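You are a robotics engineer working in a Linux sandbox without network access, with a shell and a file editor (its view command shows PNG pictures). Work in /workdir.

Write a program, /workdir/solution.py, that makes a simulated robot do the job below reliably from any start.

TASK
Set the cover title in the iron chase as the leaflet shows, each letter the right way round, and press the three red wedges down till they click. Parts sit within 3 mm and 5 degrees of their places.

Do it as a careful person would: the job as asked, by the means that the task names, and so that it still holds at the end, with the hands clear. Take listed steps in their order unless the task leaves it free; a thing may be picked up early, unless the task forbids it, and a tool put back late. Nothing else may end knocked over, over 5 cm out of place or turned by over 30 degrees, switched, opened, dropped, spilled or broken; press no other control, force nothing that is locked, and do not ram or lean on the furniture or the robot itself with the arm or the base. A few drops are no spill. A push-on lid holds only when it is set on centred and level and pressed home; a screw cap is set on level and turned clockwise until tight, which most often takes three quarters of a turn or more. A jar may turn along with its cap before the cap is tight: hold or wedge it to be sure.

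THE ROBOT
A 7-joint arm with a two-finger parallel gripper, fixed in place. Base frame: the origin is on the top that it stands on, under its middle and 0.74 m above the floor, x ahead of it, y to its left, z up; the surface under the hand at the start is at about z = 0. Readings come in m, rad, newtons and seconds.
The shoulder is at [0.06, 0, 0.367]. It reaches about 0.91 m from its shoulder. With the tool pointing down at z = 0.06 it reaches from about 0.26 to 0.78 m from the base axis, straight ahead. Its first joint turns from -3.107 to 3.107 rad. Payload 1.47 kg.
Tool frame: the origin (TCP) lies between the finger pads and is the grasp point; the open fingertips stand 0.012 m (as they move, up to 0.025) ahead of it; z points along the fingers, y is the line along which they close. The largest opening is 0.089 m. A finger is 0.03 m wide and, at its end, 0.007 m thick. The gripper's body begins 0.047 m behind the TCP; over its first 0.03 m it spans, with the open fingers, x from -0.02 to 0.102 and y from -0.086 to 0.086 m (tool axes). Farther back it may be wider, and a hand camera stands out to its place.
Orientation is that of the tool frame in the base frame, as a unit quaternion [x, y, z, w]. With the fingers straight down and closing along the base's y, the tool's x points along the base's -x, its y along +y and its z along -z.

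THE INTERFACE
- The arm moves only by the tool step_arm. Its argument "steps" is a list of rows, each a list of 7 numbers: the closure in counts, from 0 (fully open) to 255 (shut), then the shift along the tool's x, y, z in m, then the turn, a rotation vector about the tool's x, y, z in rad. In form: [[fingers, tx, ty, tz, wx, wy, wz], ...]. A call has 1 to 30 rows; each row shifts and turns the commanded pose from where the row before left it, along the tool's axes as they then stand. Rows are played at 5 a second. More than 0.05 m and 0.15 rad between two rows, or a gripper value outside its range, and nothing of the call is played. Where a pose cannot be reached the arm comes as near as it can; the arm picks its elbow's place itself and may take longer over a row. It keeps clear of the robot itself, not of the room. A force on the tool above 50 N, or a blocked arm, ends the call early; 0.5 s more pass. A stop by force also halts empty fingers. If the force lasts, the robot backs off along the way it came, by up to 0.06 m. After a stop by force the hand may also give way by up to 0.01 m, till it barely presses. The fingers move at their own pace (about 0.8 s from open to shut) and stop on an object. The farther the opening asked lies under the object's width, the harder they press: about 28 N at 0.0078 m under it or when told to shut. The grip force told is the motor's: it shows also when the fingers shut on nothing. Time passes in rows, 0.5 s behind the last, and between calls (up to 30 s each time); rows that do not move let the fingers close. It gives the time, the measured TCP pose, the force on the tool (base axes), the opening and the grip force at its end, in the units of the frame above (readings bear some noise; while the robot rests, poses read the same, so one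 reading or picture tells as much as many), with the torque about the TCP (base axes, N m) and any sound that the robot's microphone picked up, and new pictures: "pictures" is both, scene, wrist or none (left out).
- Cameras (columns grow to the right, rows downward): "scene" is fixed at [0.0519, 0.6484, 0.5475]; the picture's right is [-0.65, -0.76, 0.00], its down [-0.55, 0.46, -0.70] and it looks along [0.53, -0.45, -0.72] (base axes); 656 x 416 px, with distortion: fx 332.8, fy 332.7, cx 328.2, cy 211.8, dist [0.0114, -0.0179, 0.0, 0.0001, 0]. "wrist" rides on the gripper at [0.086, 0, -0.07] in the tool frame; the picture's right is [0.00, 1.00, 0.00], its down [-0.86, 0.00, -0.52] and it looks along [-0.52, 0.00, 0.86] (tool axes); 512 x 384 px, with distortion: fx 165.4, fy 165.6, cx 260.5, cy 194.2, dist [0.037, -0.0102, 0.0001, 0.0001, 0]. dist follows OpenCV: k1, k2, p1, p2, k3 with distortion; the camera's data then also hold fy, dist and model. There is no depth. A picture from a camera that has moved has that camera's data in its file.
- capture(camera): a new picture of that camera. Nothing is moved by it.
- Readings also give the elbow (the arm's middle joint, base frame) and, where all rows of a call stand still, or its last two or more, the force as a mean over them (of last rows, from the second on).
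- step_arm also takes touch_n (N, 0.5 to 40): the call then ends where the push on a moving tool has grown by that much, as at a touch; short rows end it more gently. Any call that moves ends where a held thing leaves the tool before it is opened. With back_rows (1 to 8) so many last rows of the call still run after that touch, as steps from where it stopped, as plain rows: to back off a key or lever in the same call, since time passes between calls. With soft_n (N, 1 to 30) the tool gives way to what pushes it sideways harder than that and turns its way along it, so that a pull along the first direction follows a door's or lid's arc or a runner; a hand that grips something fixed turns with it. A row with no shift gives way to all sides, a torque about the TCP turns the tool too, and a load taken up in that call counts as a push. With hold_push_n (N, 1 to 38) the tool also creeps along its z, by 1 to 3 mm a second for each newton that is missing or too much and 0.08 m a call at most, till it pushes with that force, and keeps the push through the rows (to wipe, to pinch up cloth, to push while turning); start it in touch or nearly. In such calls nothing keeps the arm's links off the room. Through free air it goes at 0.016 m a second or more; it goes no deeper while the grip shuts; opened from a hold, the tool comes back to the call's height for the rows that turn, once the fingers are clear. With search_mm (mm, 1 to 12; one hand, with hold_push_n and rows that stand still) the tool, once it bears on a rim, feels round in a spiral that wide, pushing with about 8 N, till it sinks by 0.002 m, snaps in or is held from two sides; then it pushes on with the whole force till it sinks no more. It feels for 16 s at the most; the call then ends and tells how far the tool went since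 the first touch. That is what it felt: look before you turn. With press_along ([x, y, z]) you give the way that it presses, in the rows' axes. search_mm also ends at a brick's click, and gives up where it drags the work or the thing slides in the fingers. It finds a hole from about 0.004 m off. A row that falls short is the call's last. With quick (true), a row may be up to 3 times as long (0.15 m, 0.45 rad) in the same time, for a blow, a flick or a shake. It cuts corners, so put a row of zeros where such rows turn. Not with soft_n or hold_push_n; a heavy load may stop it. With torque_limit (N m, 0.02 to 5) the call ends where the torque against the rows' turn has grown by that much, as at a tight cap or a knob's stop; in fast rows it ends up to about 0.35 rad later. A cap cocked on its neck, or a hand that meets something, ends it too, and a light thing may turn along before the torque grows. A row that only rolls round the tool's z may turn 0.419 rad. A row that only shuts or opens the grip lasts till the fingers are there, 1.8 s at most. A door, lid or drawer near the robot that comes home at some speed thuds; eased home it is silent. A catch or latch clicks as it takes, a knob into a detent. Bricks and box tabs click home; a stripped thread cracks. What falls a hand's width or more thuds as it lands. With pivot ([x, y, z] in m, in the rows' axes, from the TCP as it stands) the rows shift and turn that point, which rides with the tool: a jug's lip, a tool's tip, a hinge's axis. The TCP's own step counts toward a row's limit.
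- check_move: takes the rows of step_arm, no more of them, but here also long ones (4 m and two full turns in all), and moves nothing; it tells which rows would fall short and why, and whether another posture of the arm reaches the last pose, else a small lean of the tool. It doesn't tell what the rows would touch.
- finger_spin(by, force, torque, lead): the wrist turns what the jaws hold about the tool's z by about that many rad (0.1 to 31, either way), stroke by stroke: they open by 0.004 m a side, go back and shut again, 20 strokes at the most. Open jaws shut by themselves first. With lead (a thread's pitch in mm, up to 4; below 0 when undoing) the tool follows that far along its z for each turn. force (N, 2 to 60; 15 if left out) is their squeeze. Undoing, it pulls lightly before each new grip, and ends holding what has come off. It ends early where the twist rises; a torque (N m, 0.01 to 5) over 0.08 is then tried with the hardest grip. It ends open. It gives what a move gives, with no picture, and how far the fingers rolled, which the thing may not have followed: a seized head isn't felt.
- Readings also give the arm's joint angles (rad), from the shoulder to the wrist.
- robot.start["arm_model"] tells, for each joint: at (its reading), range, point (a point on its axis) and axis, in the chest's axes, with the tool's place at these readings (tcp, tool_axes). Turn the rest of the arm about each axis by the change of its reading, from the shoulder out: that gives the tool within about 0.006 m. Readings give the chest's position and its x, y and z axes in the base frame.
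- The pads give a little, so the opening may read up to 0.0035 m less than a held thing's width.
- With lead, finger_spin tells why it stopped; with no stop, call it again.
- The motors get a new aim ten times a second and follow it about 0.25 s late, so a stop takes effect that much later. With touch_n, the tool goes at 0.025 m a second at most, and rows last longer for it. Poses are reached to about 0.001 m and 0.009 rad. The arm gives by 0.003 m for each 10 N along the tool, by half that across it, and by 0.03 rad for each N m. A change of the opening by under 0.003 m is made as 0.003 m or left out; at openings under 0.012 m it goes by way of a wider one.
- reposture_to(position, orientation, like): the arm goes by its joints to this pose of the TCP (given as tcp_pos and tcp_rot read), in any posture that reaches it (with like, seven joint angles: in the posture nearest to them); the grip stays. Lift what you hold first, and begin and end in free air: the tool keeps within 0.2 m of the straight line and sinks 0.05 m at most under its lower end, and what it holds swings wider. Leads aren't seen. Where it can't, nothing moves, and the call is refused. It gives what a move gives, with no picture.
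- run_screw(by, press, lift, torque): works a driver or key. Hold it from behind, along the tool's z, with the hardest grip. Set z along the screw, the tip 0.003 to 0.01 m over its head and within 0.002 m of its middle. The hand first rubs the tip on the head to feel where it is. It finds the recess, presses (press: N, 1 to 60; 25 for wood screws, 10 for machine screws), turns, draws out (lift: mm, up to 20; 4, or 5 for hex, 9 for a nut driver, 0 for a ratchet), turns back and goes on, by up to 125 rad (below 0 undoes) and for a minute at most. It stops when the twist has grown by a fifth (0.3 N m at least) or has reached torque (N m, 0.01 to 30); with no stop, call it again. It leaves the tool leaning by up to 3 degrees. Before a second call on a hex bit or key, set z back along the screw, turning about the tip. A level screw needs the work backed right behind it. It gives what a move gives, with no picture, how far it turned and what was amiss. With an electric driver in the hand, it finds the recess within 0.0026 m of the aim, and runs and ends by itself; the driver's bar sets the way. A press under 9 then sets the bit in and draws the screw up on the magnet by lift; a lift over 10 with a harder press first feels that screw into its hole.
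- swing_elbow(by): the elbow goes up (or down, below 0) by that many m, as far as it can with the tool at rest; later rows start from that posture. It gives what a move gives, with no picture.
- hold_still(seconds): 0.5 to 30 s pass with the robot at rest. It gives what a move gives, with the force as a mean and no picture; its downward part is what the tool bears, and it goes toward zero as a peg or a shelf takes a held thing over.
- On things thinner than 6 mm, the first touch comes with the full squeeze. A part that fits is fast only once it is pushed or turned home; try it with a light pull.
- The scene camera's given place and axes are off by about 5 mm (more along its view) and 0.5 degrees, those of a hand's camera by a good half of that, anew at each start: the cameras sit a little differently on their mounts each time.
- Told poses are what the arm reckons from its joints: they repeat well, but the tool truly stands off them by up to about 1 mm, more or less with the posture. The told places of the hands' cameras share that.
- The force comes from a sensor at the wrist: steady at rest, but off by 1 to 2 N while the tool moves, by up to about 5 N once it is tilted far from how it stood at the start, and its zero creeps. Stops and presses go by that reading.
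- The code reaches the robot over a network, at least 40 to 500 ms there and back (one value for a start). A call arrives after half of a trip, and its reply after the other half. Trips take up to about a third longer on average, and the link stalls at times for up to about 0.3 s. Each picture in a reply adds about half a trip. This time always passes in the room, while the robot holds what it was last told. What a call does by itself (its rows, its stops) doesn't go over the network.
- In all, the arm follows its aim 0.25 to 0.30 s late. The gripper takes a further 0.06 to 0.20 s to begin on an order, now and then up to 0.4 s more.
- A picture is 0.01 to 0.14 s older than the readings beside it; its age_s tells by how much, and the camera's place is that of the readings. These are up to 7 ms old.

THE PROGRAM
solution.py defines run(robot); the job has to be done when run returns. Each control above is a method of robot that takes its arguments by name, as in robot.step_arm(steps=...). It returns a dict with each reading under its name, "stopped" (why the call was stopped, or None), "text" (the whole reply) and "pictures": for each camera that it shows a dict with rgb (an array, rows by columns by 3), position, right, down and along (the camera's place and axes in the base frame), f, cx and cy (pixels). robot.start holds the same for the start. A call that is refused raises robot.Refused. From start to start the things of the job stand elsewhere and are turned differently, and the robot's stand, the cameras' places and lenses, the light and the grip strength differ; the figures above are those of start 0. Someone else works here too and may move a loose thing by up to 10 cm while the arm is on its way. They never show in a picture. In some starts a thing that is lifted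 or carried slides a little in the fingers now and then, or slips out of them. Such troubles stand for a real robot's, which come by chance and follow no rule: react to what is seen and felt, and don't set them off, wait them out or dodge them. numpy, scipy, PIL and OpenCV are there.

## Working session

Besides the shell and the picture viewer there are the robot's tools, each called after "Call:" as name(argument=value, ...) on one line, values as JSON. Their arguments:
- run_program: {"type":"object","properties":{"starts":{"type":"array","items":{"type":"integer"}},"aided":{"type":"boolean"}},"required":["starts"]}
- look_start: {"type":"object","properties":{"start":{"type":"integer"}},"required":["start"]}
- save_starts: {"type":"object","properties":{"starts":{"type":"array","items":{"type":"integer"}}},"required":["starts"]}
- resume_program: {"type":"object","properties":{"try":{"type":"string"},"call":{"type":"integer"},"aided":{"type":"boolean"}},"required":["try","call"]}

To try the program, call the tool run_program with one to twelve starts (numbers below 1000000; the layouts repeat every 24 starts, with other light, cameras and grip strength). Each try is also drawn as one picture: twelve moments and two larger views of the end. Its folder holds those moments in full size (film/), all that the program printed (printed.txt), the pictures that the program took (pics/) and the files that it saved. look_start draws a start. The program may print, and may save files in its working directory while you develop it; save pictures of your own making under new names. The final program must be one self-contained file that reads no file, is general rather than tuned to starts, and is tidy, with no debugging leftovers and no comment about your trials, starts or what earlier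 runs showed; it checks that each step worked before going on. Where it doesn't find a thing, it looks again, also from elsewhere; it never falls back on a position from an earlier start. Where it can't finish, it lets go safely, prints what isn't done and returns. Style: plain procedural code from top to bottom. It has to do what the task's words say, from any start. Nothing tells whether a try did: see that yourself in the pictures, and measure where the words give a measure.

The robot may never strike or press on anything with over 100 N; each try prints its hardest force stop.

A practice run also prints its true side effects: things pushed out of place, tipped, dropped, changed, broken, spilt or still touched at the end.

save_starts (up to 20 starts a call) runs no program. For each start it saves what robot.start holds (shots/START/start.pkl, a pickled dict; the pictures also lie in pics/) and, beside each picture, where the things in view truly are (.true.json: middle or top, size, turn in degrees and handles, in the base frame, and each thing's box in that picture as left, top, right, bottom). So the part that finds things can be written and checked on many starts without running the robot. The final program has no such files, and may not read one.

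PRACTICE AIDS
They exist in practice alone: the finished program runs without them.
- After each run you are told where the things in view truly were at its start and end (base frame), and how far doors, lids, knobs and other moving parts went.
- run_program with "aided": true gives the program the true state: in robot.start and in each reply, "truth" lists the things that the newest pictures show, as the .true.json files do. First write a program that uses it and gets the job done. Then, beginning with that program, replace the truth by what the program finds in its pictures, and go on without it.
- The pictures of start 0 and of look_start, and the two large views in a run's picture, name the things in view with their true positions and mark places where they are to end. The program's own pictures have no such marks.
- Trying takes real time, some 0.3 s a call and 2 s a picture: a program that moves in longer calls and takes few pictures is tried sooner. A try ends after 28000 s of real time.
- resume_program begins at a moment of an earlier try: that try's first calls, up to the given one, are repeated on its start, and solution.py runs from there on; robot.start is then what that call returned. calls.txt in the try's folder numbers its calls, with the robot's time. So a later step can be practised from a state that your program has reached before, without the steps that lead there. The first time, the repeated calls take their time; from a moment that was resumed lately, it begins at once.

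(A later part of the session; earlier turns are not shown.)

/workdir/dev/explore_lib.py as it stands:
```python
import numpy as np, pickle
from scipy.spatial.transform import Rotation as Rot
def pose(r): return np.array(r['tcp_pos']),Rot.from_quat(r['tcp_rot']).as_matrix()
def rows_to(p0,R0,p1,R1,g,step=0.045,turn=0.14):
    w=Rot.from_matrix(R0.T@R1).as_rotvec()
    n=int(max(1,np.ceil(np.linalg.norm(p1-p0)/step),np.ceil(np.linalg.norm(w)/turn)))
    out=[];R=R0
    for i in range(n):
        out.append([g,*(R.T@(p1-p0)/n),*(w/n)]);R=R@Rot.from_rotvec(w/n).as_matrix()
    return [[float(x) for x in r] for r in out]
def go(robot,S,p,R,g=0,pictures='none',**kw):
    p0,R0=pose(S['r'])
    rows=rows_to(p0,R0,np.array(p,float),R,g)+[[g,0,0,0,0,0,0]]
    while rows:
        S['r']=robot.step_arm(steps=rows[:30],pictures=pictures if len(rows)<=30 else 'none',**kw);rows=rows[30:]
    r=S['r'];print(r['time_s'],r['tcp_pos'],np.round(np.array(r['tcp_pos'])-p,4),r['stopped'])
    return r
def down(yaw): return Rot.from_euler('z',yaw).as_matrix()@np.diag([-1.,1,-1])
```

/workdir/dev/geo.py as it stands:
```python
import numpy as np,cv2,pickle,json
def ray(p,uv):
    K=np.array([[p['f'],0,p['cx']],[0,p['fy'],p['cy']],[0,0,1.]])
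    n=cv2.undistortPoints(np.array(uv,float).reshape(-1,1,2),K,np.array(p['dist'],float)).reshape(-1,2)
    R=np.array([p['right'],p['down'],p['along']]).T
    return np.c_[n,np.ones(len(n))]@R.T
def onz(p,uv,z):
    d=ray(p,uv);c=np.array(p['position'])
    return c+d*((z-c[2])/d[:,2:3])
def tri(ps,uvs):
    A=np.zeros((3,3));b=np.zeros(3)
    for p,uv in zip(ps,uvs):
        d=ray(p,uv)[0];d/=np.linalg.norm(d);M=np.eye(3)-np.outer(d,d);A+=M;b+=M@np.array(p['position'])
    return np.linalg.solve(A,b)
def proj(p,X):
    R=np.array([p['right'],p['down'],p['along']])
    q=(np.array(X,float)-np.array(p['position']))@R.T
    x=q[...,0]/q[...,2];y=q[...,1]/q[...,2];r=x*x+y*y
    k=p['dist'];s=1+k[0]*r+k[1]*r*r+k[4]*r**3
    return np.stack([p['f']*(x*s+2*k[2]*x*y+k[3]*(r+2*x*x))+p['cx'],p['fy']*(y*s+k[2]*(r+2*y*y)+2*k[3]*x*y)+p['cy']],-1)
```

View /workdir/tmp/a.png

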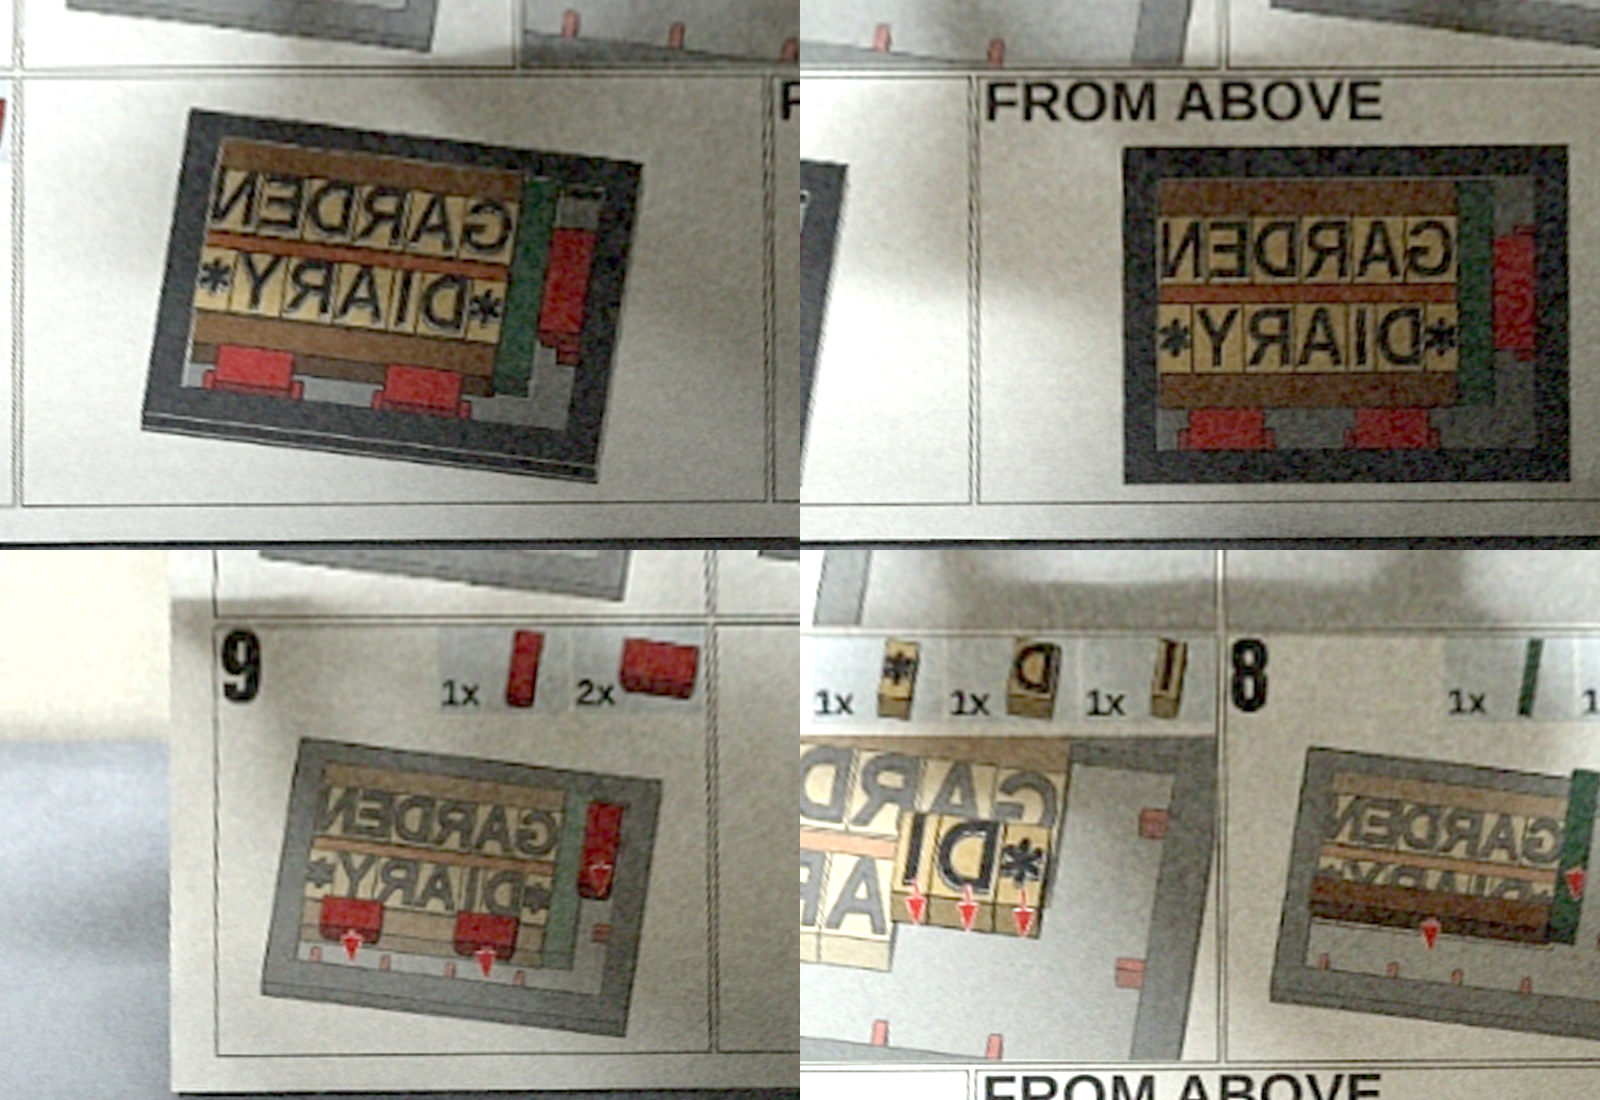

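```bash
cd /workdir; python3 - <<'E'
import sys;sys.path.insert(0,'dev')
from geo import *
d=pickle.load(open('shots/8/start.pkl','rb'))['pictures']
s=d['scene']
print(onz(s,[(490,86),(494,131),(551,142),(392,243),(466,153),(520,105),(425,108)],0.016))
print('plate',onz(s,[(450,224),(602,171),(522,368)],0.1), onz(s,[(575,235),(540,342)],0.1))
print('mat',onz(s,[(175,182),(208,315),(508,74)],0.006))
E
cat dev/explore_lib.py > solution.py; cat >> solution.py <<'E'
def look(robot,S,L,xy,yaw,h,back=0.05):
    R=down(yaw);p=np.array([xy[0],xy[1],h])-R[:,0]*back
    L.append(go(robot,S,p,R,pictures='wrist'))
def touch(robot,S,xy,g,z0,R=None):
    R=down(0) if R is None else R
    go(robot,S,[xy[0],xy[1],z0+0.03],R,g)
    go(robot,S,[xy[0],xy[1],z0],R,g)
    r=S['r']=robot.step_arm(steps=[[g,0,0,0.0006,0,0,0]]*30,touch_n=2.5)
    print('TOUCH',g,r['opening'],r['tcp_pos'],r['contact_force'],r['stopped'])
    r=S['r']=robot.hold_still(seconds=0.5)
    print('  held',r['tcp_pos'],r['contact_force'])
    go(robot,S,[xy[0],xy[1],z0+0.03],R,g)
def run(robot):
    S={'r':robot.start};L=[]
    go(robot,S,[0.33,0.29,0.15],down(0))
    for yaw in (0,1.57,-1.57): look(robot,S,L,(0.3,0.29),yaw,0.06)
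    go(robot,S,[0.30,0.29,0.1],down(0))
    for g in (0,50,100,150,200,230,255):
        touch(robot,S,(0.3,0.29),g,0.038 if g>60 else 0.032)
        L.append(go(robot,S,[0.3,0.29,0.06],down(0),g,pictures='wrist'))
    touch(robot,S,(0.3+0.066,0.29),255,0.052)
    touch(robot,S,(0.3,0.15),255,0.040)
    go(robot,S,[0.30,0.1,0.1],down(0))
    for xy in ((0.333,-0.007),(0.42,-0.08),(0.243,-0.09)):
        for yaw in (0,1.3): look(robot,S,L,xy,yaw,0.05,0.04)
    go(robot,S,[0.30,0.1,0.15],down(0))
    go(robot,S,[0.30,0.45,0.15],down(0))
    for xy in ((0.339,0.457),(0.25,0.57),(0.38,0.58)):
        for yaw in (0,1.57): look(robot,S,L,xy,yaw,0.06,0.06)
    pickle.dump(L,open('L.pkl','wb'))
E
```

```text
[[ 0.46214337 -0.10816314  0.016     ]
 [ 0.33804677 -0.04717385  0.016     ]
 [ 0.26147187 -0.16173516  0.016     ]
 [ 0.16697356  0.30714137  0.016     ]
 [ 0.3076759   0.04774385  0.016     ]
 [ 0.38253677 -0.14944996  0.016     ]
 [ 0.45992456  0.08196509  0.016     ]]
plate [[ 0.14779498  0.20868951  0.1       ]
 [ 0.13907502 -0.14215905  0.1       ]
 [-0.12268867  0.215053    0.1       ]] [[ 0.04265204 -0.00697413  0.1       ]
 [-0.09837818  0.16375816  0.1       ]]
mat [[ 0.48515235  0.72332759  0.006     ]
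 [ 0.16342141  0.72100245  0.006     ]
 [ 0.48610335 -0.18307556  0.006     ]]
```

```bash
cd /workdir; sed -i 's/((0.333,-0.007),(0.42,-0.08),(0.243,-0.09))/((0.338,-0.047),(0.455,-0.108),(0.261,-0.16))/' solution.py
```

```text
(no output)
```

Call:
run_program(starts=[8], aided=true)

```text
start 8: the program ran to its end; ended at 144 s after 72 calls; force stops 0; side effects: none; picture: runs/005_start8/film.png
truly, at the start (base frame, m): iron chase middle [0.3, 0.29, 0.014], turned -90.0 degrees; letter n block middle [0.176, 0.407, 0.018], turned -150.0 degrees; letter e block middle [0.293, 0.526, 0.018], turned 157.0 degrees; letter d block middle [0.409, 0.386, 0.018], turned -102.0 degrees; letter r block middle [0.352, 0.636, 0.018], turned -82.0 degrees; letter a block middle [0.467, 0.598, 0.018], turned 120.0 degrees; letter g block middle [0.158, 0.591, 0.018], turned 173.0 degrees; flower block middle [0.398, 0.221, 0.018], turned -176.0 degrees; letter y block middle [0.339, 0.457, 0.018], turned -121.0 degrees; letter r block middle [0.261, 0.419, 0.018], turned 177.0 degrees; letter a block middle [0.161, 0.485, 0.018], turned 144.0 degrees; letter i block middle [0.388, 0.483, 0.018], turned 14.0 degrees; letter d block middle [0.239, 0.603, 0.018], turned -28.0 degrees; flower block middle [0.358, 0.148, 0.018], turned 108.0 degrees; long bar middle [0.452, 0.097, 0.015], turned 73.0 degrees; long bar middle [0.3, 0.061, 0.015], turned 101.0 degrees
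truly, at the end (base frame, m): iron chase middle [0.3, 0.29, 0.014], turned -90.0 degrees; letter n block middle [0.176, 0.407, 0.018], turned -150.0 degrees; letter e block middle [0.293, 0.526, 0.018], turned 157.0 degrees; letter d block middle [0.409, 0.386, 0.018], turned -102.0 degrees; letter r block middle [0.352, 0.636, 0.018], turned -82.0 degrees; letter a block middle [0.467, 0.598, 0.018], turned 120.0 degrees; letter g block middle [0.158, 0.591, 0.018], turned 173.0 degrees; flower block middle [0.398, 0.221, 0.018], turned -176.0 degrees; letter y block middle [0.339, 0.457, 0.018], turned -121.0 degrees; letter r block middle [0.261, 0.419, 0.018], turned 177.0 degrees; letter a block middle [0.161, 0.485, 0.018], turned 144.0 degrees; letter i block middle [0.388, 0.483, 0.018], turned 14.0 degrees; letter d block middle [0.239, 0.603, 0.018], turned -28.0 degrees; flower block middle [0.358, 0.148, 0.018], turned 108.0 degrees; long bar middle [0.3, 0.061, 0.015], turned 101.0 degrees; thin strip middle [0.374, -0.132, 0.015], turned -2.0 degrees
line, as far along as the tool got
  held [0.3005, 0.2901, 0.0337] [0.1, -0.6, 0.3]
74.4 [0.2996, 0.2901, 0.0679] [-0.0004  0.0001 -0.0001] None
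75.7 [0.2999, 0.29, 0.0599] [-0.0001  0.     -0.0001] None
77.0 [0.3003, 0.2894, 0.0679] [ 0.0003 -0.0006 -0.0001] None
78.3 [0.2999, 0.2903, 0.0378] [-0.0001  0.0003 -0.0002] None
TOUCH 255 0.0 [0.3003, 0.2905, 0.0331] [0.1, -0.5, 0.3] stopped in row 12: the force on the tool changed by as much as was asked; the commanded pose now lies on the row's line, as far along as the tool got
  held [0.3003, 0.2905, 0.0331] [-0.1, -0.5, 0.2]
83.9 [0.2995, 0.2897, 0.068] [-0.0005 -0.0003  0.    ] None
85.2 [0.3001, 0.2899, 0.0598] [ 0.0001 -0.0001 -0.0002] None
86.8 [0.3658, 0.2902, 0.0821] [-0.0002  0.0002  0.0001] None
88.1 [0.3663, 0.2901, 0.0517] [ 0.0003  0.0001 -0.0003] None
TOUCH 255 0.0 [0.366, 0.2898, 0.0448] [-0.2, -0.6, 0.2] stopped in row 14: the force on the tool changed by as much as was asked; the commanded pose now lies on the row's line, as far along as the tool got
  held [0.366, 0.2898, 0.0448] [-0.2, -0.4, 0.2]
94.3 [0.366, 0.29, 0.0819] [ 0.      0.     -0.0001] None
96.2 [0.3, 0.1497, 0.0703] [ 0.     -0.0003  0.0003] None
97.4 [0.3002, 0.1507, 0.0398] [ 0.0002  0.0007 -0.0002] None
TOUCH 255 0.0 [0.3, 0.1506, 0.0302] [-0.6, -0.7, 1.1] stopped in row 18: the force on the tool changed by as much as was asked; the commanded pose now lies on the row's line, as far along as the tool got
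  held [0.3, 0.1507, 0.0302] [-0.6, -0.8, 0.7]
104.5 [0.3003, 0.1495, 0.07] [ 0.0003 -0.0005  0.    ] None
106.6 [0.3003, 0.0999, 0.0999] [ 0.0003 -0.0001 -0.0001] None
108.6 [0.3767, -0.0469, 0.0487] [-0.0013  0.0001 -0.0013] None
111.3 [0.3585, -0.0176, 0.05] [ 0.0098 -0.0091  0.    ] None
113.9 [0.4949, -0.1087, 0.0493] [-0.0001 -0.0007 -0.0007] None
116.0 [0.4807, -0.0899, 0.0502] [ 0.015  -0.0204  0.0002] None
118.2 [0.3011, -0.1598, 0.0508] [0.0001 0.0002 0.0008] None
120.0 [0.2916, -0.1479, 0.0501] [ 0.0199 -0.0264  0.0001] None
121.7 [0.2952, -0.0292, 0.0981] [-0.0048 -0.1292 -0.0519] None
122.7 [0.2951, -0.0292, 0.098] [-0.0049 -0.4792 -0.052 ] None
126.4 [0.3974, 0.4574, 0.0614] [-0.0016  0.0004  0.0014] None
130.1 [0.3391, 0.5177, 0.0596] [ 0.0001  0.0007 -0.0004] None
133.7 [0.3104, 0.5695, 0.0597] [ 0.0004 -0.0005 -0.0003] None
137.2 [0.2499, 0.6305, 0.0598] [-0.0001  0.0005 -0.0002] None
140.8 [0.4401, 0.5794, 0.0596] [ 0.0001 -0.0006 -0.0004] None
144.0 [0.3893, 0.6297, 0.0601] [ 0.0093 -0.0103  0.0001] None
```

```bash
cd /workdir; grep -A1 TOUCH runs/005_start8/printed.txt | cut -c1-90; python3 - <<'E'
import sys;sys.path.insert(0,'dev')
from geo import *
L=pickle.load(open('runs/005_start8/L.pkl','rb'))
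for r in L[10:]: print(r['joint angles'],r['stopped'],r.get("joints allow a turn about the tool's z of"))
print(L[11]['text']); print(L[11].keys()); print(L[11]['truth'])
def br(p):
    im=p['rgb'][:,:,::-1].astype(float);return (np.clip(im/np.percentile(im,99.5),0,1)**0.7*255).astype(np.uint8)
I=[br(r['pictures']['wrist']) for r in L]
cv2.imwrite('tmp/a.png',np.vstack([np.hstack(I[0:3]),np.hstack([I[5],I[7],I[9]])]))
cv2.imwrite('tmp/b.png',np.vstack([np.hstack(I[10:13]),np.hstack(I[13:16])]))
cv2.imwrite('tmp/c.png',np.vstack([np.hstack(I[16:19]),np.hstack(I[19:22])]))
E
```

```text
TOUCH 0 0.0888 [0.3001, 0.2905, 0.0208] [-0.1, -0.2, 0.4] stopped in row 22: the force on 
  held [0.3001, 0.2905, 0.0208] [0.1, -0.2, 0.5]
--
TOUCH 50 0.072 [0.3001, 0.2904, 0.0271] [0.0, -0.5, 1.0] stopped in row 11: the force on t
  held [0.3001, 0.2905, 0.0271] [-0.2, -0.5, 0.6]
--
TOUCH 100 0.054 [0.2997, 0.2902, 0.0308] [0.2, -0.7, 0.6] stopped in row 14: the force on 
  held [0.2994, 0.2895, 0.0309] [0.1, -0.3, -0.1]
--
TOUCH 150 0.0368 [0.3002, 0.2908, 0.0333] [0.3, -0.1, 0.1] stopped in row 11: the force on
  held [0.3001, 0.2907, 0.0333] [0.1, -0.1, 0.3]
--
TOUCH 200 0.0188 [0.3001, 0.2901, 0.0339] [0.0, -0.2, 0.2] stopped in row 10: the force on
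  held [0.3001, 0.2901, 0.0339] [-0.2, -0.4, 0.3]
--
TOUCH 230 0.008 [0.3005, 0.2901, 0.0337] [0.1, -0.4, 0.5] stopped in row 11: the force on 
  held [0.3005, 0.2901, 0.0337] [0.1, -0.6, 0.3]
--
TOUCH 255 0.0 [0.3003, 0.2905, 0.0331] [0.1, -0.5, 0.3] stopped in row 12: the force on th
  held [0.3003, 0.2905, 0.0331] [-0.1, -0.5, 0.2]
--
TOUCH 255 0.0 [0.366, 0.2898, 0.0448] [-0.2, -0.6, 0.2] stopped in row 14: the force on th
  held [0.366, 0.2898, 0.0448] [-0.2, -0.4, 0.2]
--
TOUCH 255 0.0 [0.3, 0.1506, 0.0302] [-0.6, -0.7, 1.1] stopped in row 18: the force on the 
  held [0.3, 0.1507, 0.0302] [-0.6, -0.8, 0.7]
[-1.285, 0.576, 0.883, 2.625, -1.295, 0.447, -2.358] None [6.283, -0.698]
[-1.593, 0.967, 1.197, 2.679, -1.606, 0.873, -3.067] None [6.109, 0.0]
[-1.389, 1.091, 1.126, 2.18, -1.368, 0.96, -2.519] None [6.283, -0.524]
[-1.508, 1.328, 1.278, 2.246, -1.562, 1.19, -3.063] None [6.109, 0.0]
[-2.232, 1.168, 1.258, 2.71, -1.681, 1.077, -2.697] None [5.76, -0.349]
[-2.108, 0.838, 1.169, 2.745, -1.585, 0.759, -3.061] None [6.109, 0.0]
[0.068, 1.197, 1.084, 1.719, -1.22, 1.058, -1.55] None [5.76, -1.571]
[0.225, 1.311, 1.166, 1.616, -1.307, 1.166, -2.972] None [6.283, 0.0]
[0.44, 1.292, 1.075, 1.442, -1.194, 1.143, -1.417] None [5.411, -1.571]
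[0.644, 1.426, 1.182, 1.216, -1.29, 1.262, -2.927] None [6.283, 0.0]
[0.546, 1.428, 1.044, 0.93, -1.122, 1.253, -1.773] None [5.236, -1.222]
[0.726, 1.574, 1.299, 0.698, -1.363, 1.395, -3.06] None [6.109, 0.0]
time_s: 111.3
tcp_pos: [0.3585, -0.0176, 0.05]
tcp_rot: [-0.44, 0.898, -0.004, 0.004]
contact_force: [-0.4, -0.5, -0.2]
wrist_torque: [0.07, -0.06, 0.0]
opening: 0.0888
grip_force: 0.0
joint angles: [-1.593, 0.967, 1.197, 2.679, -1.606, 0.873, -3.067]
elbow: [0.103, -0.2529, 0.5181]
out of reach, approached as far as the arm can: row 8 (row 8: joint 7 at its end (1 is at the shoulder); short by 0.004 m and 0.14 rad)
joints allow a turn about the tool's z of: [6.109, 0.0]
chest position: [0.0002, 0.0, 0.367]
chest axes: [[1.0, -0.0001, 0.0], [0.0001, 1.0, 0.0], [0.0, 0.0, 1.0]]
dict_keys(['stopped', 'text', 'time_s', 'tcp_pos', 'tcp_rot', 'contact_force', 'wrist_torque', 'opening', 'grip_force', 'joint angles', 'elbow', 'out of reach, approached as far as the arm can', "joints allow a turn about the tool's z of", 'chest position', 'chest axes', 'truth', 'pictures'])
[{'name': 'iron chase', 'centre': [0.3, 0.29, 0.014], 'size': [0.194, 0.147, 0.015], 'yaw': -90.0, 'tilt': 0, 'foot_top_z': [0.006, 0.021]}, {'name': 'letter n block', 'centre': [0.176, 0.407, 0.018], 'size': [0.02, 0.03, 0.023], 'yaw': -150.0, 'tilt': 0, 'foot_top_z': [0.006, 0.029]}, {'name': 'letter e block', 'centre': [0.293, 0.526, 0.018], 'size': [0.02, 0.03, 0.023], 'yaw': 157.0, 'tilt': 0, 'foot_top_z': [0.006, 0.029]}, {'name': 'letter d block', 'centre': [0.409, 0.386, 0.018], 'size': [0.021, 0.03, 0.023], 'yaw': -102.0, 'tilt': 0, 'foot_top_z': [0.006, 0.029]}, {'name': 'letter r block', 'centre': [0.352, 0.636, 0.018], 'size': [0.022, 0.03, 0.023], 'yaw': -82.0, 'tilt': 0, 'foot_top_z': [0.006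, 0.029]}, {'name': 'letter a block', 'centre': [0.467, 0.598, 0.018], 'size': [0.023, 0.03, 0.023], 'yaw': 120.0, 'tilt': 0, 'foot_top_z': [0.006, 0.029]}, {'name': 'letter g block', 'centre': [0.158, 0.591, 0.018], 'size': [0.022, 0.03, 0.023], 'yaw': 173.0, 'tilt': 0, 'foot_top_z': [0.006, 0.029]}, {'name': 'flower block', 'centre': [0.398, 0.221, 0.018], 'size': [0.014, 0.03, 0.023], 'yaw': -176.0, 'tilt': 0, 'foot_top_z': [0.006, 0.029]}, {'name': 'letter y block', 'centre': [0.339, 0.457, 0.018], 'size': [0.022, 0.03, 0.023], 'yaw': -121.0, 'tilt': 0, 'foot_top_z': [0.006, 0.029]}, {'name': 'letter r block', 'centre': [0.261, 0.419, 0.018], 'size': [0.022, 0.03, 0.023], 'yaw': 177.0, 'tilt': 0, 'foot_top_z': [0.006, 0.029]}, {'name': 'letter a block', 'centre': [0.161, 0.485, 0.018], 'size': [0.023, 0.03, 0.023], 'yaw': 144.0, 'tilt': 0, 'foot_top_z': [0.006, 0.029]}, {'name': 'letter i block', 'centre': [0.388, 0.483, 0.018], 'size': [0.012, 0.03, 0.023], 'yaw': 14.0, 'tilt': 0, 'foot_top_z': [0.006, 0.029]}, {'name': 'letter d block', 'centre': [0.239, 0.603, 0.018], 'size': [0.021, 0.03, 0.023], 'yaw': -28.0, 'tilt': 0, 'foot_top_z': [0.006, 0.029]}, {'name': 'flower block', 'centre': [0.358, 0.148, 0.018], 'size': [0.014, 0.03, 0.023], 'yaw': 108.0, 'tilt': 0, 'foot_top_z': [0.006, 0.029]}, {'name': 'long bar', 'centre': [0.452, 0.097, 0.015], 'size': [0.129, 0.015, 0.018], 'yaw': 73.0, 'tilt': 0, 'foot_top_z': [0.006, 0.024]}, {'name': 'long bar', 'centre': [0.3, 0.061, 0.015], 'size': [0.129, 0.015, 0.018], 'yaw': 101.0, 'tilt': 0, 'foot_top_z': [0.006, 0.024]}]
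```

View /workdir/tmp/a.png

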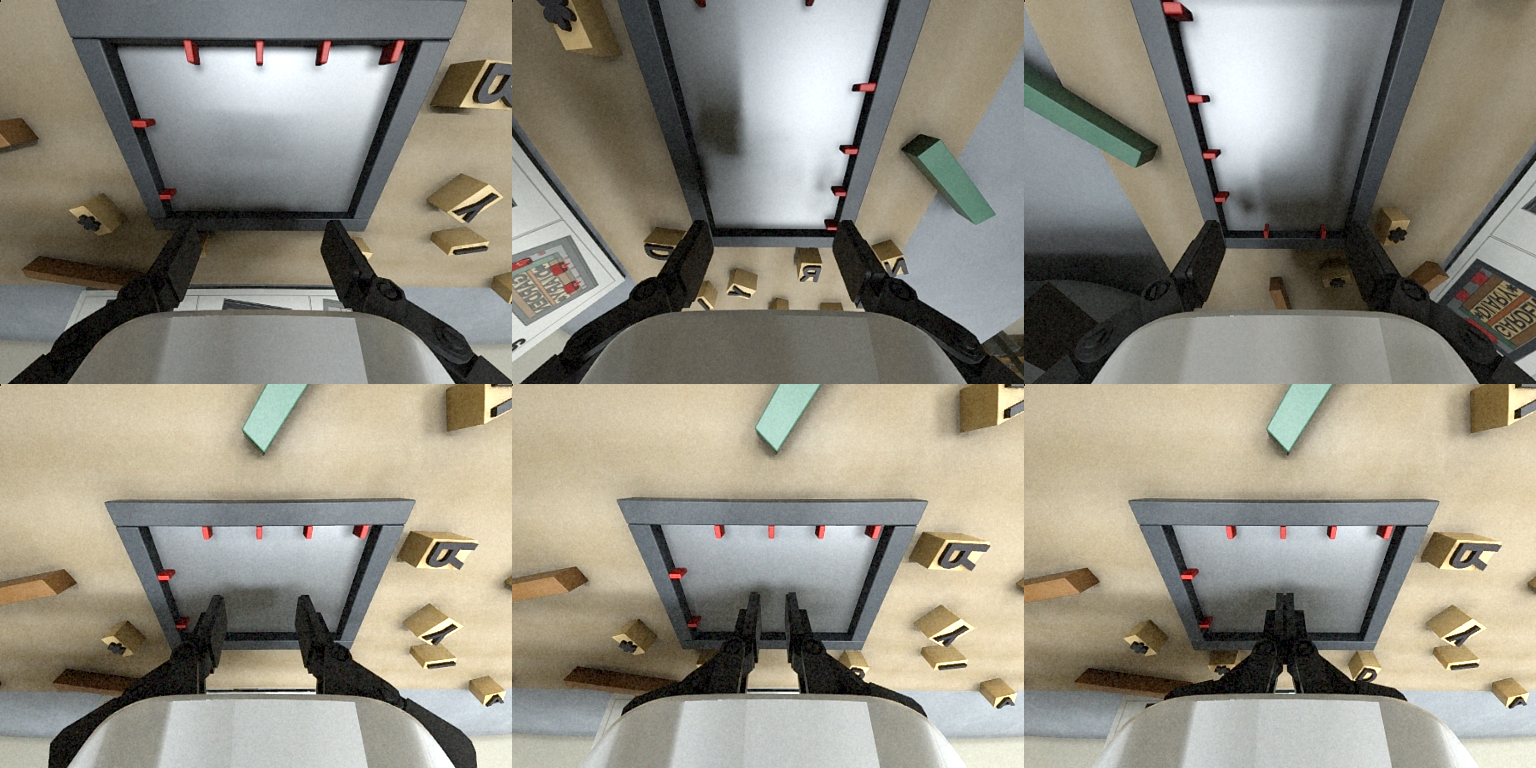

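View /workdir/tmp/b.png

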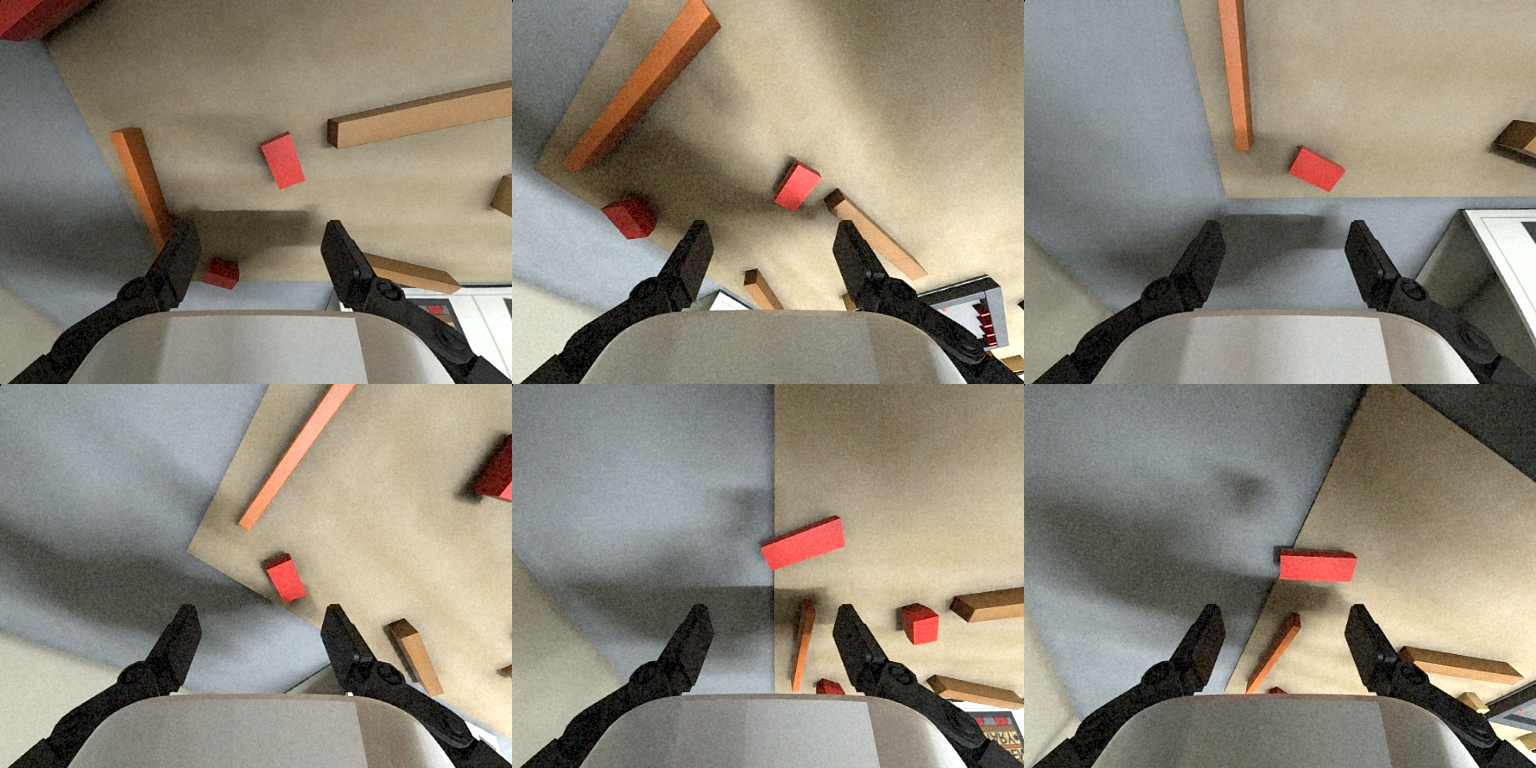

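View /workdir/tmp/c.png

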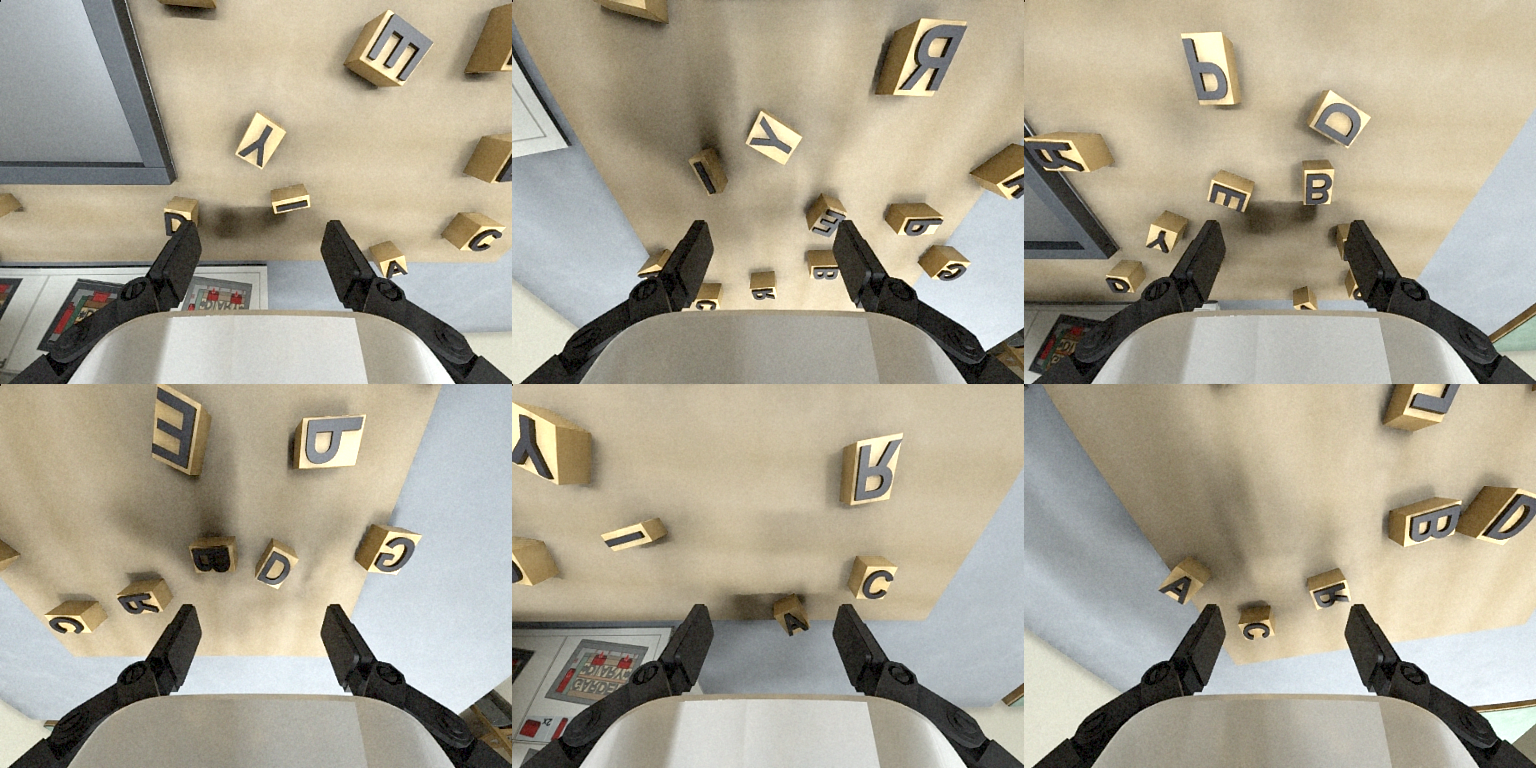

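```bash
cd /workdir; python3 - <<'E'
import sys;sys.path.insert(0,'dev')
from geo import *
L=pickle.load(open('runs/005_start8/L.pkl','rb'))
def br(p):
    im=p['rgb'][:,:,::-1].astype(float);return (np.clip(im/np.percentile(im,99.5),0,1)**0.6*255).astype(np.uint8)
I=[br(r['pictures']['wrist']) for r in L]
def c(i,x,y,s=50): 
    im=cv2.copyMakeBorder(I[i],s,s,s,s,0)
    return cv2.resize(im[y:y+2*s,x:x+2*s],(400,400),interpolation=cv2.INTER_CUBIC)
cv2.imwrite('tmp/a.png',np.vstack([np.hstack([c(10,283,160),c(11,120,218),c(13,480,90),c(14,410,240)]),np.hstack([c(0,392,55),c(1,350,88),c(16,390,50),c(18,190,70)])]))
d=pickle.load(open('shots/8/start.pkl','rb'))
import pprint;print(d['arm_model'])
E
```

```text
{'at': [0.86446, 0.09599, 0.10123, 2.0101, -0.00977, 1.03655, -2.1684], 'range': [[-3.05433, 3.05433], [-2.02458, 2.05949], [-3.05433, 3.05433], [-0.05236, 3.15905], [-3.05433, 3.05433], [-1.65806, 3.10669], [-3.05433, 3.05433]], 'point': [[0.06, 0.0, 0.0], [0.06, 0.0, 0.0], [0.0782, 0.0214, 0.2917], [0.1079, 0.0644, 0.2867], [0.2973, 0.3397, 0.1788], [0.2973, 0.3397, 0.1788], [0.3401, 0.4024, 0.0817]], 'axis': [[0.0, 0.0, 1.0], [-0.7607, 0.6491, 0.0], [0.0622, 0.0729, 0.9954], [-0.8221, 0.5692, 0.0097], [0.4857, 0.7102, -0.5097], [-0.825, 0.5651, 0.0012], [-0.0013, 0.0003, -1.0]], 'slides': [False, False, False, False, False, False, False], 'tcp': [0.3399, 0.4025, -0.0681], 'tool_axes': [[-1.0, 0.0029, 0.0013], [0.0029, 1.0, 0.0003], [-0.0013, 0.0003, -1.0]]}
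```

View /workdir/tmp/a.png

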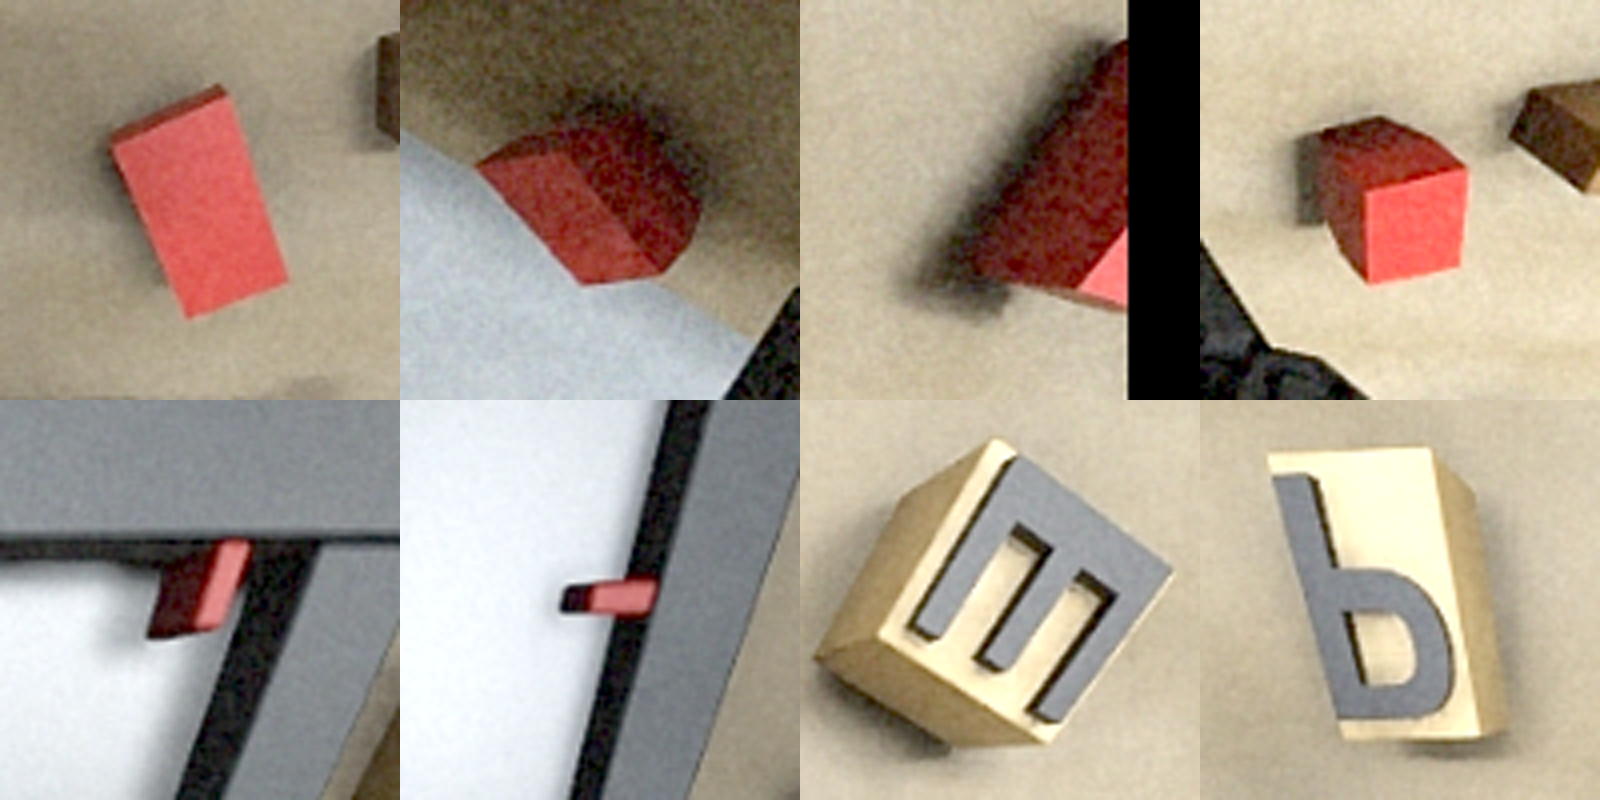

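```bash
cd /workdir
cat > dev/kin.py <<'E'
import numpy as np,pickle
from scipy.spatial.transform import Rotation as Rot
def rot(w): return Rot.from_rotvec(w).as_matrix()
def fk(M,q):
    R=np.eye(3);t=np.zeros(3);ax=[];pt=[]
    for i in range(7):
        a=R@np.array(M['axis'][i]);a/=np.linalg.norm(a);p=R@np.array(M['point'][i])+t
        ax.append(a);pt.append(p)
        T=rot(a*(q[i]-M['at'][i]));R=T@R;t=T@(t-p)+p
    return R@np.array(M['tcp'])+t+[0,0,0.367],R@np.array(M['tool_axes']).T,np.array(ax),np.array(pt)+[0,0,0.367]
if __name__=='__main__':
    np.set_printoptions(precision=4,suppress=True)
    for s in (8,19):
        M=pickle.load(open(f'shots/{s}/start.pkl','rb'))['arm_model']
        for x in fk(M,[0,0,0,np.pi/2,0,np.pi/2,0]): print(x)
E
python3 dev/kin.py
python3 - <<'E'
import sys;sys.path.insert(0,'dev')
from geo import *
np.set_printoptions(precision=3,suppress=True)
S=lambda s:pickle.load(open(f'shots/{s}/start.pkl','rb'))['pictures']['scene']
# plate corners (top face) in several starts
print(tri([S(8),S(20),S(15),S(7)],[(450,224),(413,279),(376,240),(462,249)]))
print(tri([S(8),S(20),S(15),S(10)],[(522,368),(513,394),(497,282),(410,198)]))
print(tri([S(20),S(15),S(10),S(13)],[(612,303),(512,178),(407,87),(578,123)]))
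print(tri([S(8),S(15),S(10),S(13)],[(602,171),(417,151),(311,84),(478,87)]))
E
```

```text
[ 0.531  -0.0001  0.4907]
[[ 1.      0.      0.    ]
 [ 0.     -1.     -0.    ]
 [ 0.      0.0001 -1.    ]]
[[ 0.      0.      1.    ]
 [ 0.0001  1.      0.    ]
 [-0.      0.      1.    ]
 [ 0.      1.      0.    ]
 [ 1.     -0.     -0.    ]
 [ 0.      1.     -0.0001]
 [ 0.     -0.     -1.    ]]
[[ 0.06    0.      0.367 ]
 [ 0.06    0.      0.367 ]
 [ 0.06    0.      0.66  ]
 [ 0.1125  0.0001  0.6601]
 [ 0.455  -0.      0.7375]
 [ 0.455  -0.      0.7375]
 [ 0.531  -0.      0.6405]]
[ 0.5309 -0.      0.4907]
[[ 1. -0.  0.]
 [-0. -1. -0.]
 [ 0.  0. -1.]]
[[ 0.      0.      1.    ]
 [ 0.      1.      0.    ]
 [ 0.     -0.      1.    ]
 [ 0.      1.     -0.    ]
 [ 1.     -0.     -0.    ]
 [ 0.0001  1.     -0.    ]
 [ 0.     -0.     -1.    ]]
[[ 0.06    0.      0.367 ]
 [ 0.06    0.      0.367 ]
 [ 0.06    0.      0.66  ]
 [ 0.1125 -0.      0.66  ]
 [ 0.455  -0.0001  0.7375]
 [ 0.455  -0.0001  0.7375]
 [ 0.531  -0.0001  0.6405]]
[0.15  0.184 0.032]
[-0.135  0.204  0.081]
[-0.125 -0.088  0.133]
[ 0.138 -0.135  0.094]
```

```bash
cd /workdir; cat > dev/exp_lib.py <<'E'
import numpy as np, pickle, cv2
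from scipy.spatial.transform import Rotation as Rot
np.set_printoptions(precision=4,suppress=True,linewidth=160)
def rot(w): return Rot.from_rotvec(w).as_matrix()
def pose(r): return np.array(r['tcp_pos']),Rot.from_quat(r['tcp_rot']).as_matrix()
def down(yaw): return rot([0,0,yaw])@np.diag([1.,-1,-1])   # yaw = heading of tool x (camera side)
def counts(o): return float(np.clip(255*(1-o/0.089),0,255))
def rows_to(p0,R0,p1,R1,g,step=0.045,turn=0.14):
    w=Rot.from_matrix(R0.T@R1).as_rotvec()
    n=int(max(1,np.ceil(np.linalg.norm(p1-p0)/step),np.ceil(np.linalg.norm(w)/turn)))
    out=[];R=R0
    for i in range(n):
        out.append([g,*(R.T@(p1-p0)/n),*(w/n)]);R=R@rot(w/n)
    return [[float(x) for x in r] for r in out]
def go(robot,S,p,R,o=0.089,pictures='none',step=0.045,dwell=1,**kw):
    p=np.array(p,float);g=counts(o)
    rows=rows_to(S['p'],S['R'],p,R,g,step)+[[g,0,0,0,0,0,0]]*dwell
    while rows:
        r=S['r']=robot.step_arm(steps=rows[:30],pictures=pictures if len(rows)<=30 else 'none',**kw);rows=rows[30:]
        if r['stopped']: break
    pm,Rm=pose(r)
    print(r['time_s'],pm,'err',(pm-p)*1000,Rot.from_matrix(R.T@Rm).as_rotvec(),'q',r['joint angles'],'o',r['opening'],r['contact_force'],(r['stopped'] or '')[:40],[l for l in r['text'].split('\n') if 'ound' in l or 'reach' in l or 'click' in l])
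    S['p'],S['R']=(pm,Rm) if r['stopped'] else (p,R)
    if pictures!='none': S['L'].append(r)
    return r
def begin(robot):
    p,R=pose(robot.start);return {'r':robot.start,'p':p,'R':R,'L':[]}
E
python3 - <<'E'
import sys;sys.path.insert(0,'dev')
from geo import *
np.set_printoptions(precision=4,suppress=True)
L=pickle.load(open('runs/005_start8/L.pkl','rb'))
p=L[10]['pictures']['wrist']
for z in (0.022,0.026,0.030):
    X=onz(p,[(261,146.5),(290,133),(305,180),(280,189.5)],z);print(z,X.mean(0),np.linalg.norm(X-np.roll(X,1,0),axis=1),np.arctan2(*(X[3]-X[0]+X[2]-X[1])[1::-1]))
q=L[11]['pictures']['wrist']
X=onz(q,[(287,163),(308,176),(284,212),(264,200)],0.026);print(X.mean(0))
print(tri([p,q],[(284,163),(286,188)]))
E
```

```text
0.022 [ 0.3279 -0.0314  0.022 ] [0.0313 0.0177 0.0315 0.0172] 0.4096324631826076
0.026 [ 0.3264 -0.032   0.026 ] [0.03   0.0169 0.0302 0.0165] 0.4096324631826073
0.03 [ 0.3249 -0.0326  0.03  ] [0.0287 0.0162 0.0289 0.0158] 0.4096324631826074
[ 0.3258 -0.0346  0.026 ]
[ 0.3267 -0.0318  0.0211]
```

```bash
cd /workdir; cat dev/exp_lib.py > solution.py; cat >> solution.py <<'E'
def run(robot):
    S=begin(robot)
    R=down(np.pi+0.85); go(robot,S,[0.34,0.35,0.2],R)
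    R=down(-np.pi/2+0.6); go(robot,S,[0.34,0.2,0.15],R)
    R=down(0.41)
    go(robot,S,[0.3255,-0.033,0.1],R,0)
    go(robot,S,[0.3255,-0.033,0.06],R,0)
    go(robot,S,[0.3255,-0.033,0.04],R,0,step=0.0007,touch_n=2.5)
    go(robot,S,[0.3255,-0.033,0.07],R,0.089)
    go(robot,S,[0.3255-0.03,-0.033-0.013,0.022],R,0.089,pictures='wrist')
    go(robot,S,[0.3255,-0.033,0.06],R,0.03)
    go(robot,S,[0.3255,-0.033,0.0445],R,0.03)
    go(robot,S,[0.3255,-0.033,0.0445],R,0.008,dwell=3,pictures='wrist')
    go(robot,S,[0.3255,-0.033,0.09],R,0.008,pictures='wrist')
    R=down(np.pi/2)
    xy=[0.3-0.0495,0.29-0.0202]
    go(robot,S,[*xy,0.09],R,0.008,pictures='wrist')
    go(robot,S,[*xy,0.062],R,0.008,pictures='wrist')
    go(robot,S,[*xy,0.040],R,0.008,step=0.0008,touch_n=3,pictures='wrist')
    go(robot,S,S['p'],R,0.03,dwell=3)
    go(robot,S,[*xy,0.07],R,0.03,pictures='wrist')
    go(robot,S,[*xy,0.062],R,0,dwell=3)
    go(robot,S,[*xy,0.040],R,0,step=0.0008,touch_n=3)
    r=robot.step_arm(steps=[[255,0,0,0,0,0,0]]*15,hold_push_n=30);print(r['text'])
    S['p'],S['R']=pose(r)
    go(robot,S,[*xy,0.07],R,0.089,pictures='wrist')
    R=down(0)
    go(robot,S,[0.3,0.29,0.07],R,0,pictures='wrist')
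    go(robot,S,[0.34,0.29,0.036],R,0)
    go(robot,S,[0.36,0.29,0.036],R,0,step=0.0007,touch_n=3)
    for k in range(6):
        go(robot,S,S['p']+[0.0006,0,0],R,0,dwell=2)
    go(robot,S,[0.33,0.29,0.036],R,0)
    go(robot,S,[0.3,0.29,0.07],R,0,pictures='wrist')
    go(robot,S,[0.3,0.5,0.1],down(-0.8),0)
    go(robot,S,[0.3,0.5,0.1],down(-1.4),0)
    go(robot,S,[0.3,0.5,0.1],down(-1.8),0)
    go(robot,S,[0.3,0.5,0.1],down(-0.3),0)
    print(robot.swing_elbow(by=0.3)['text'])
    pickle.dump(S['L'],open('L.pkl','wb'))
E
```

```text
(no output)
```

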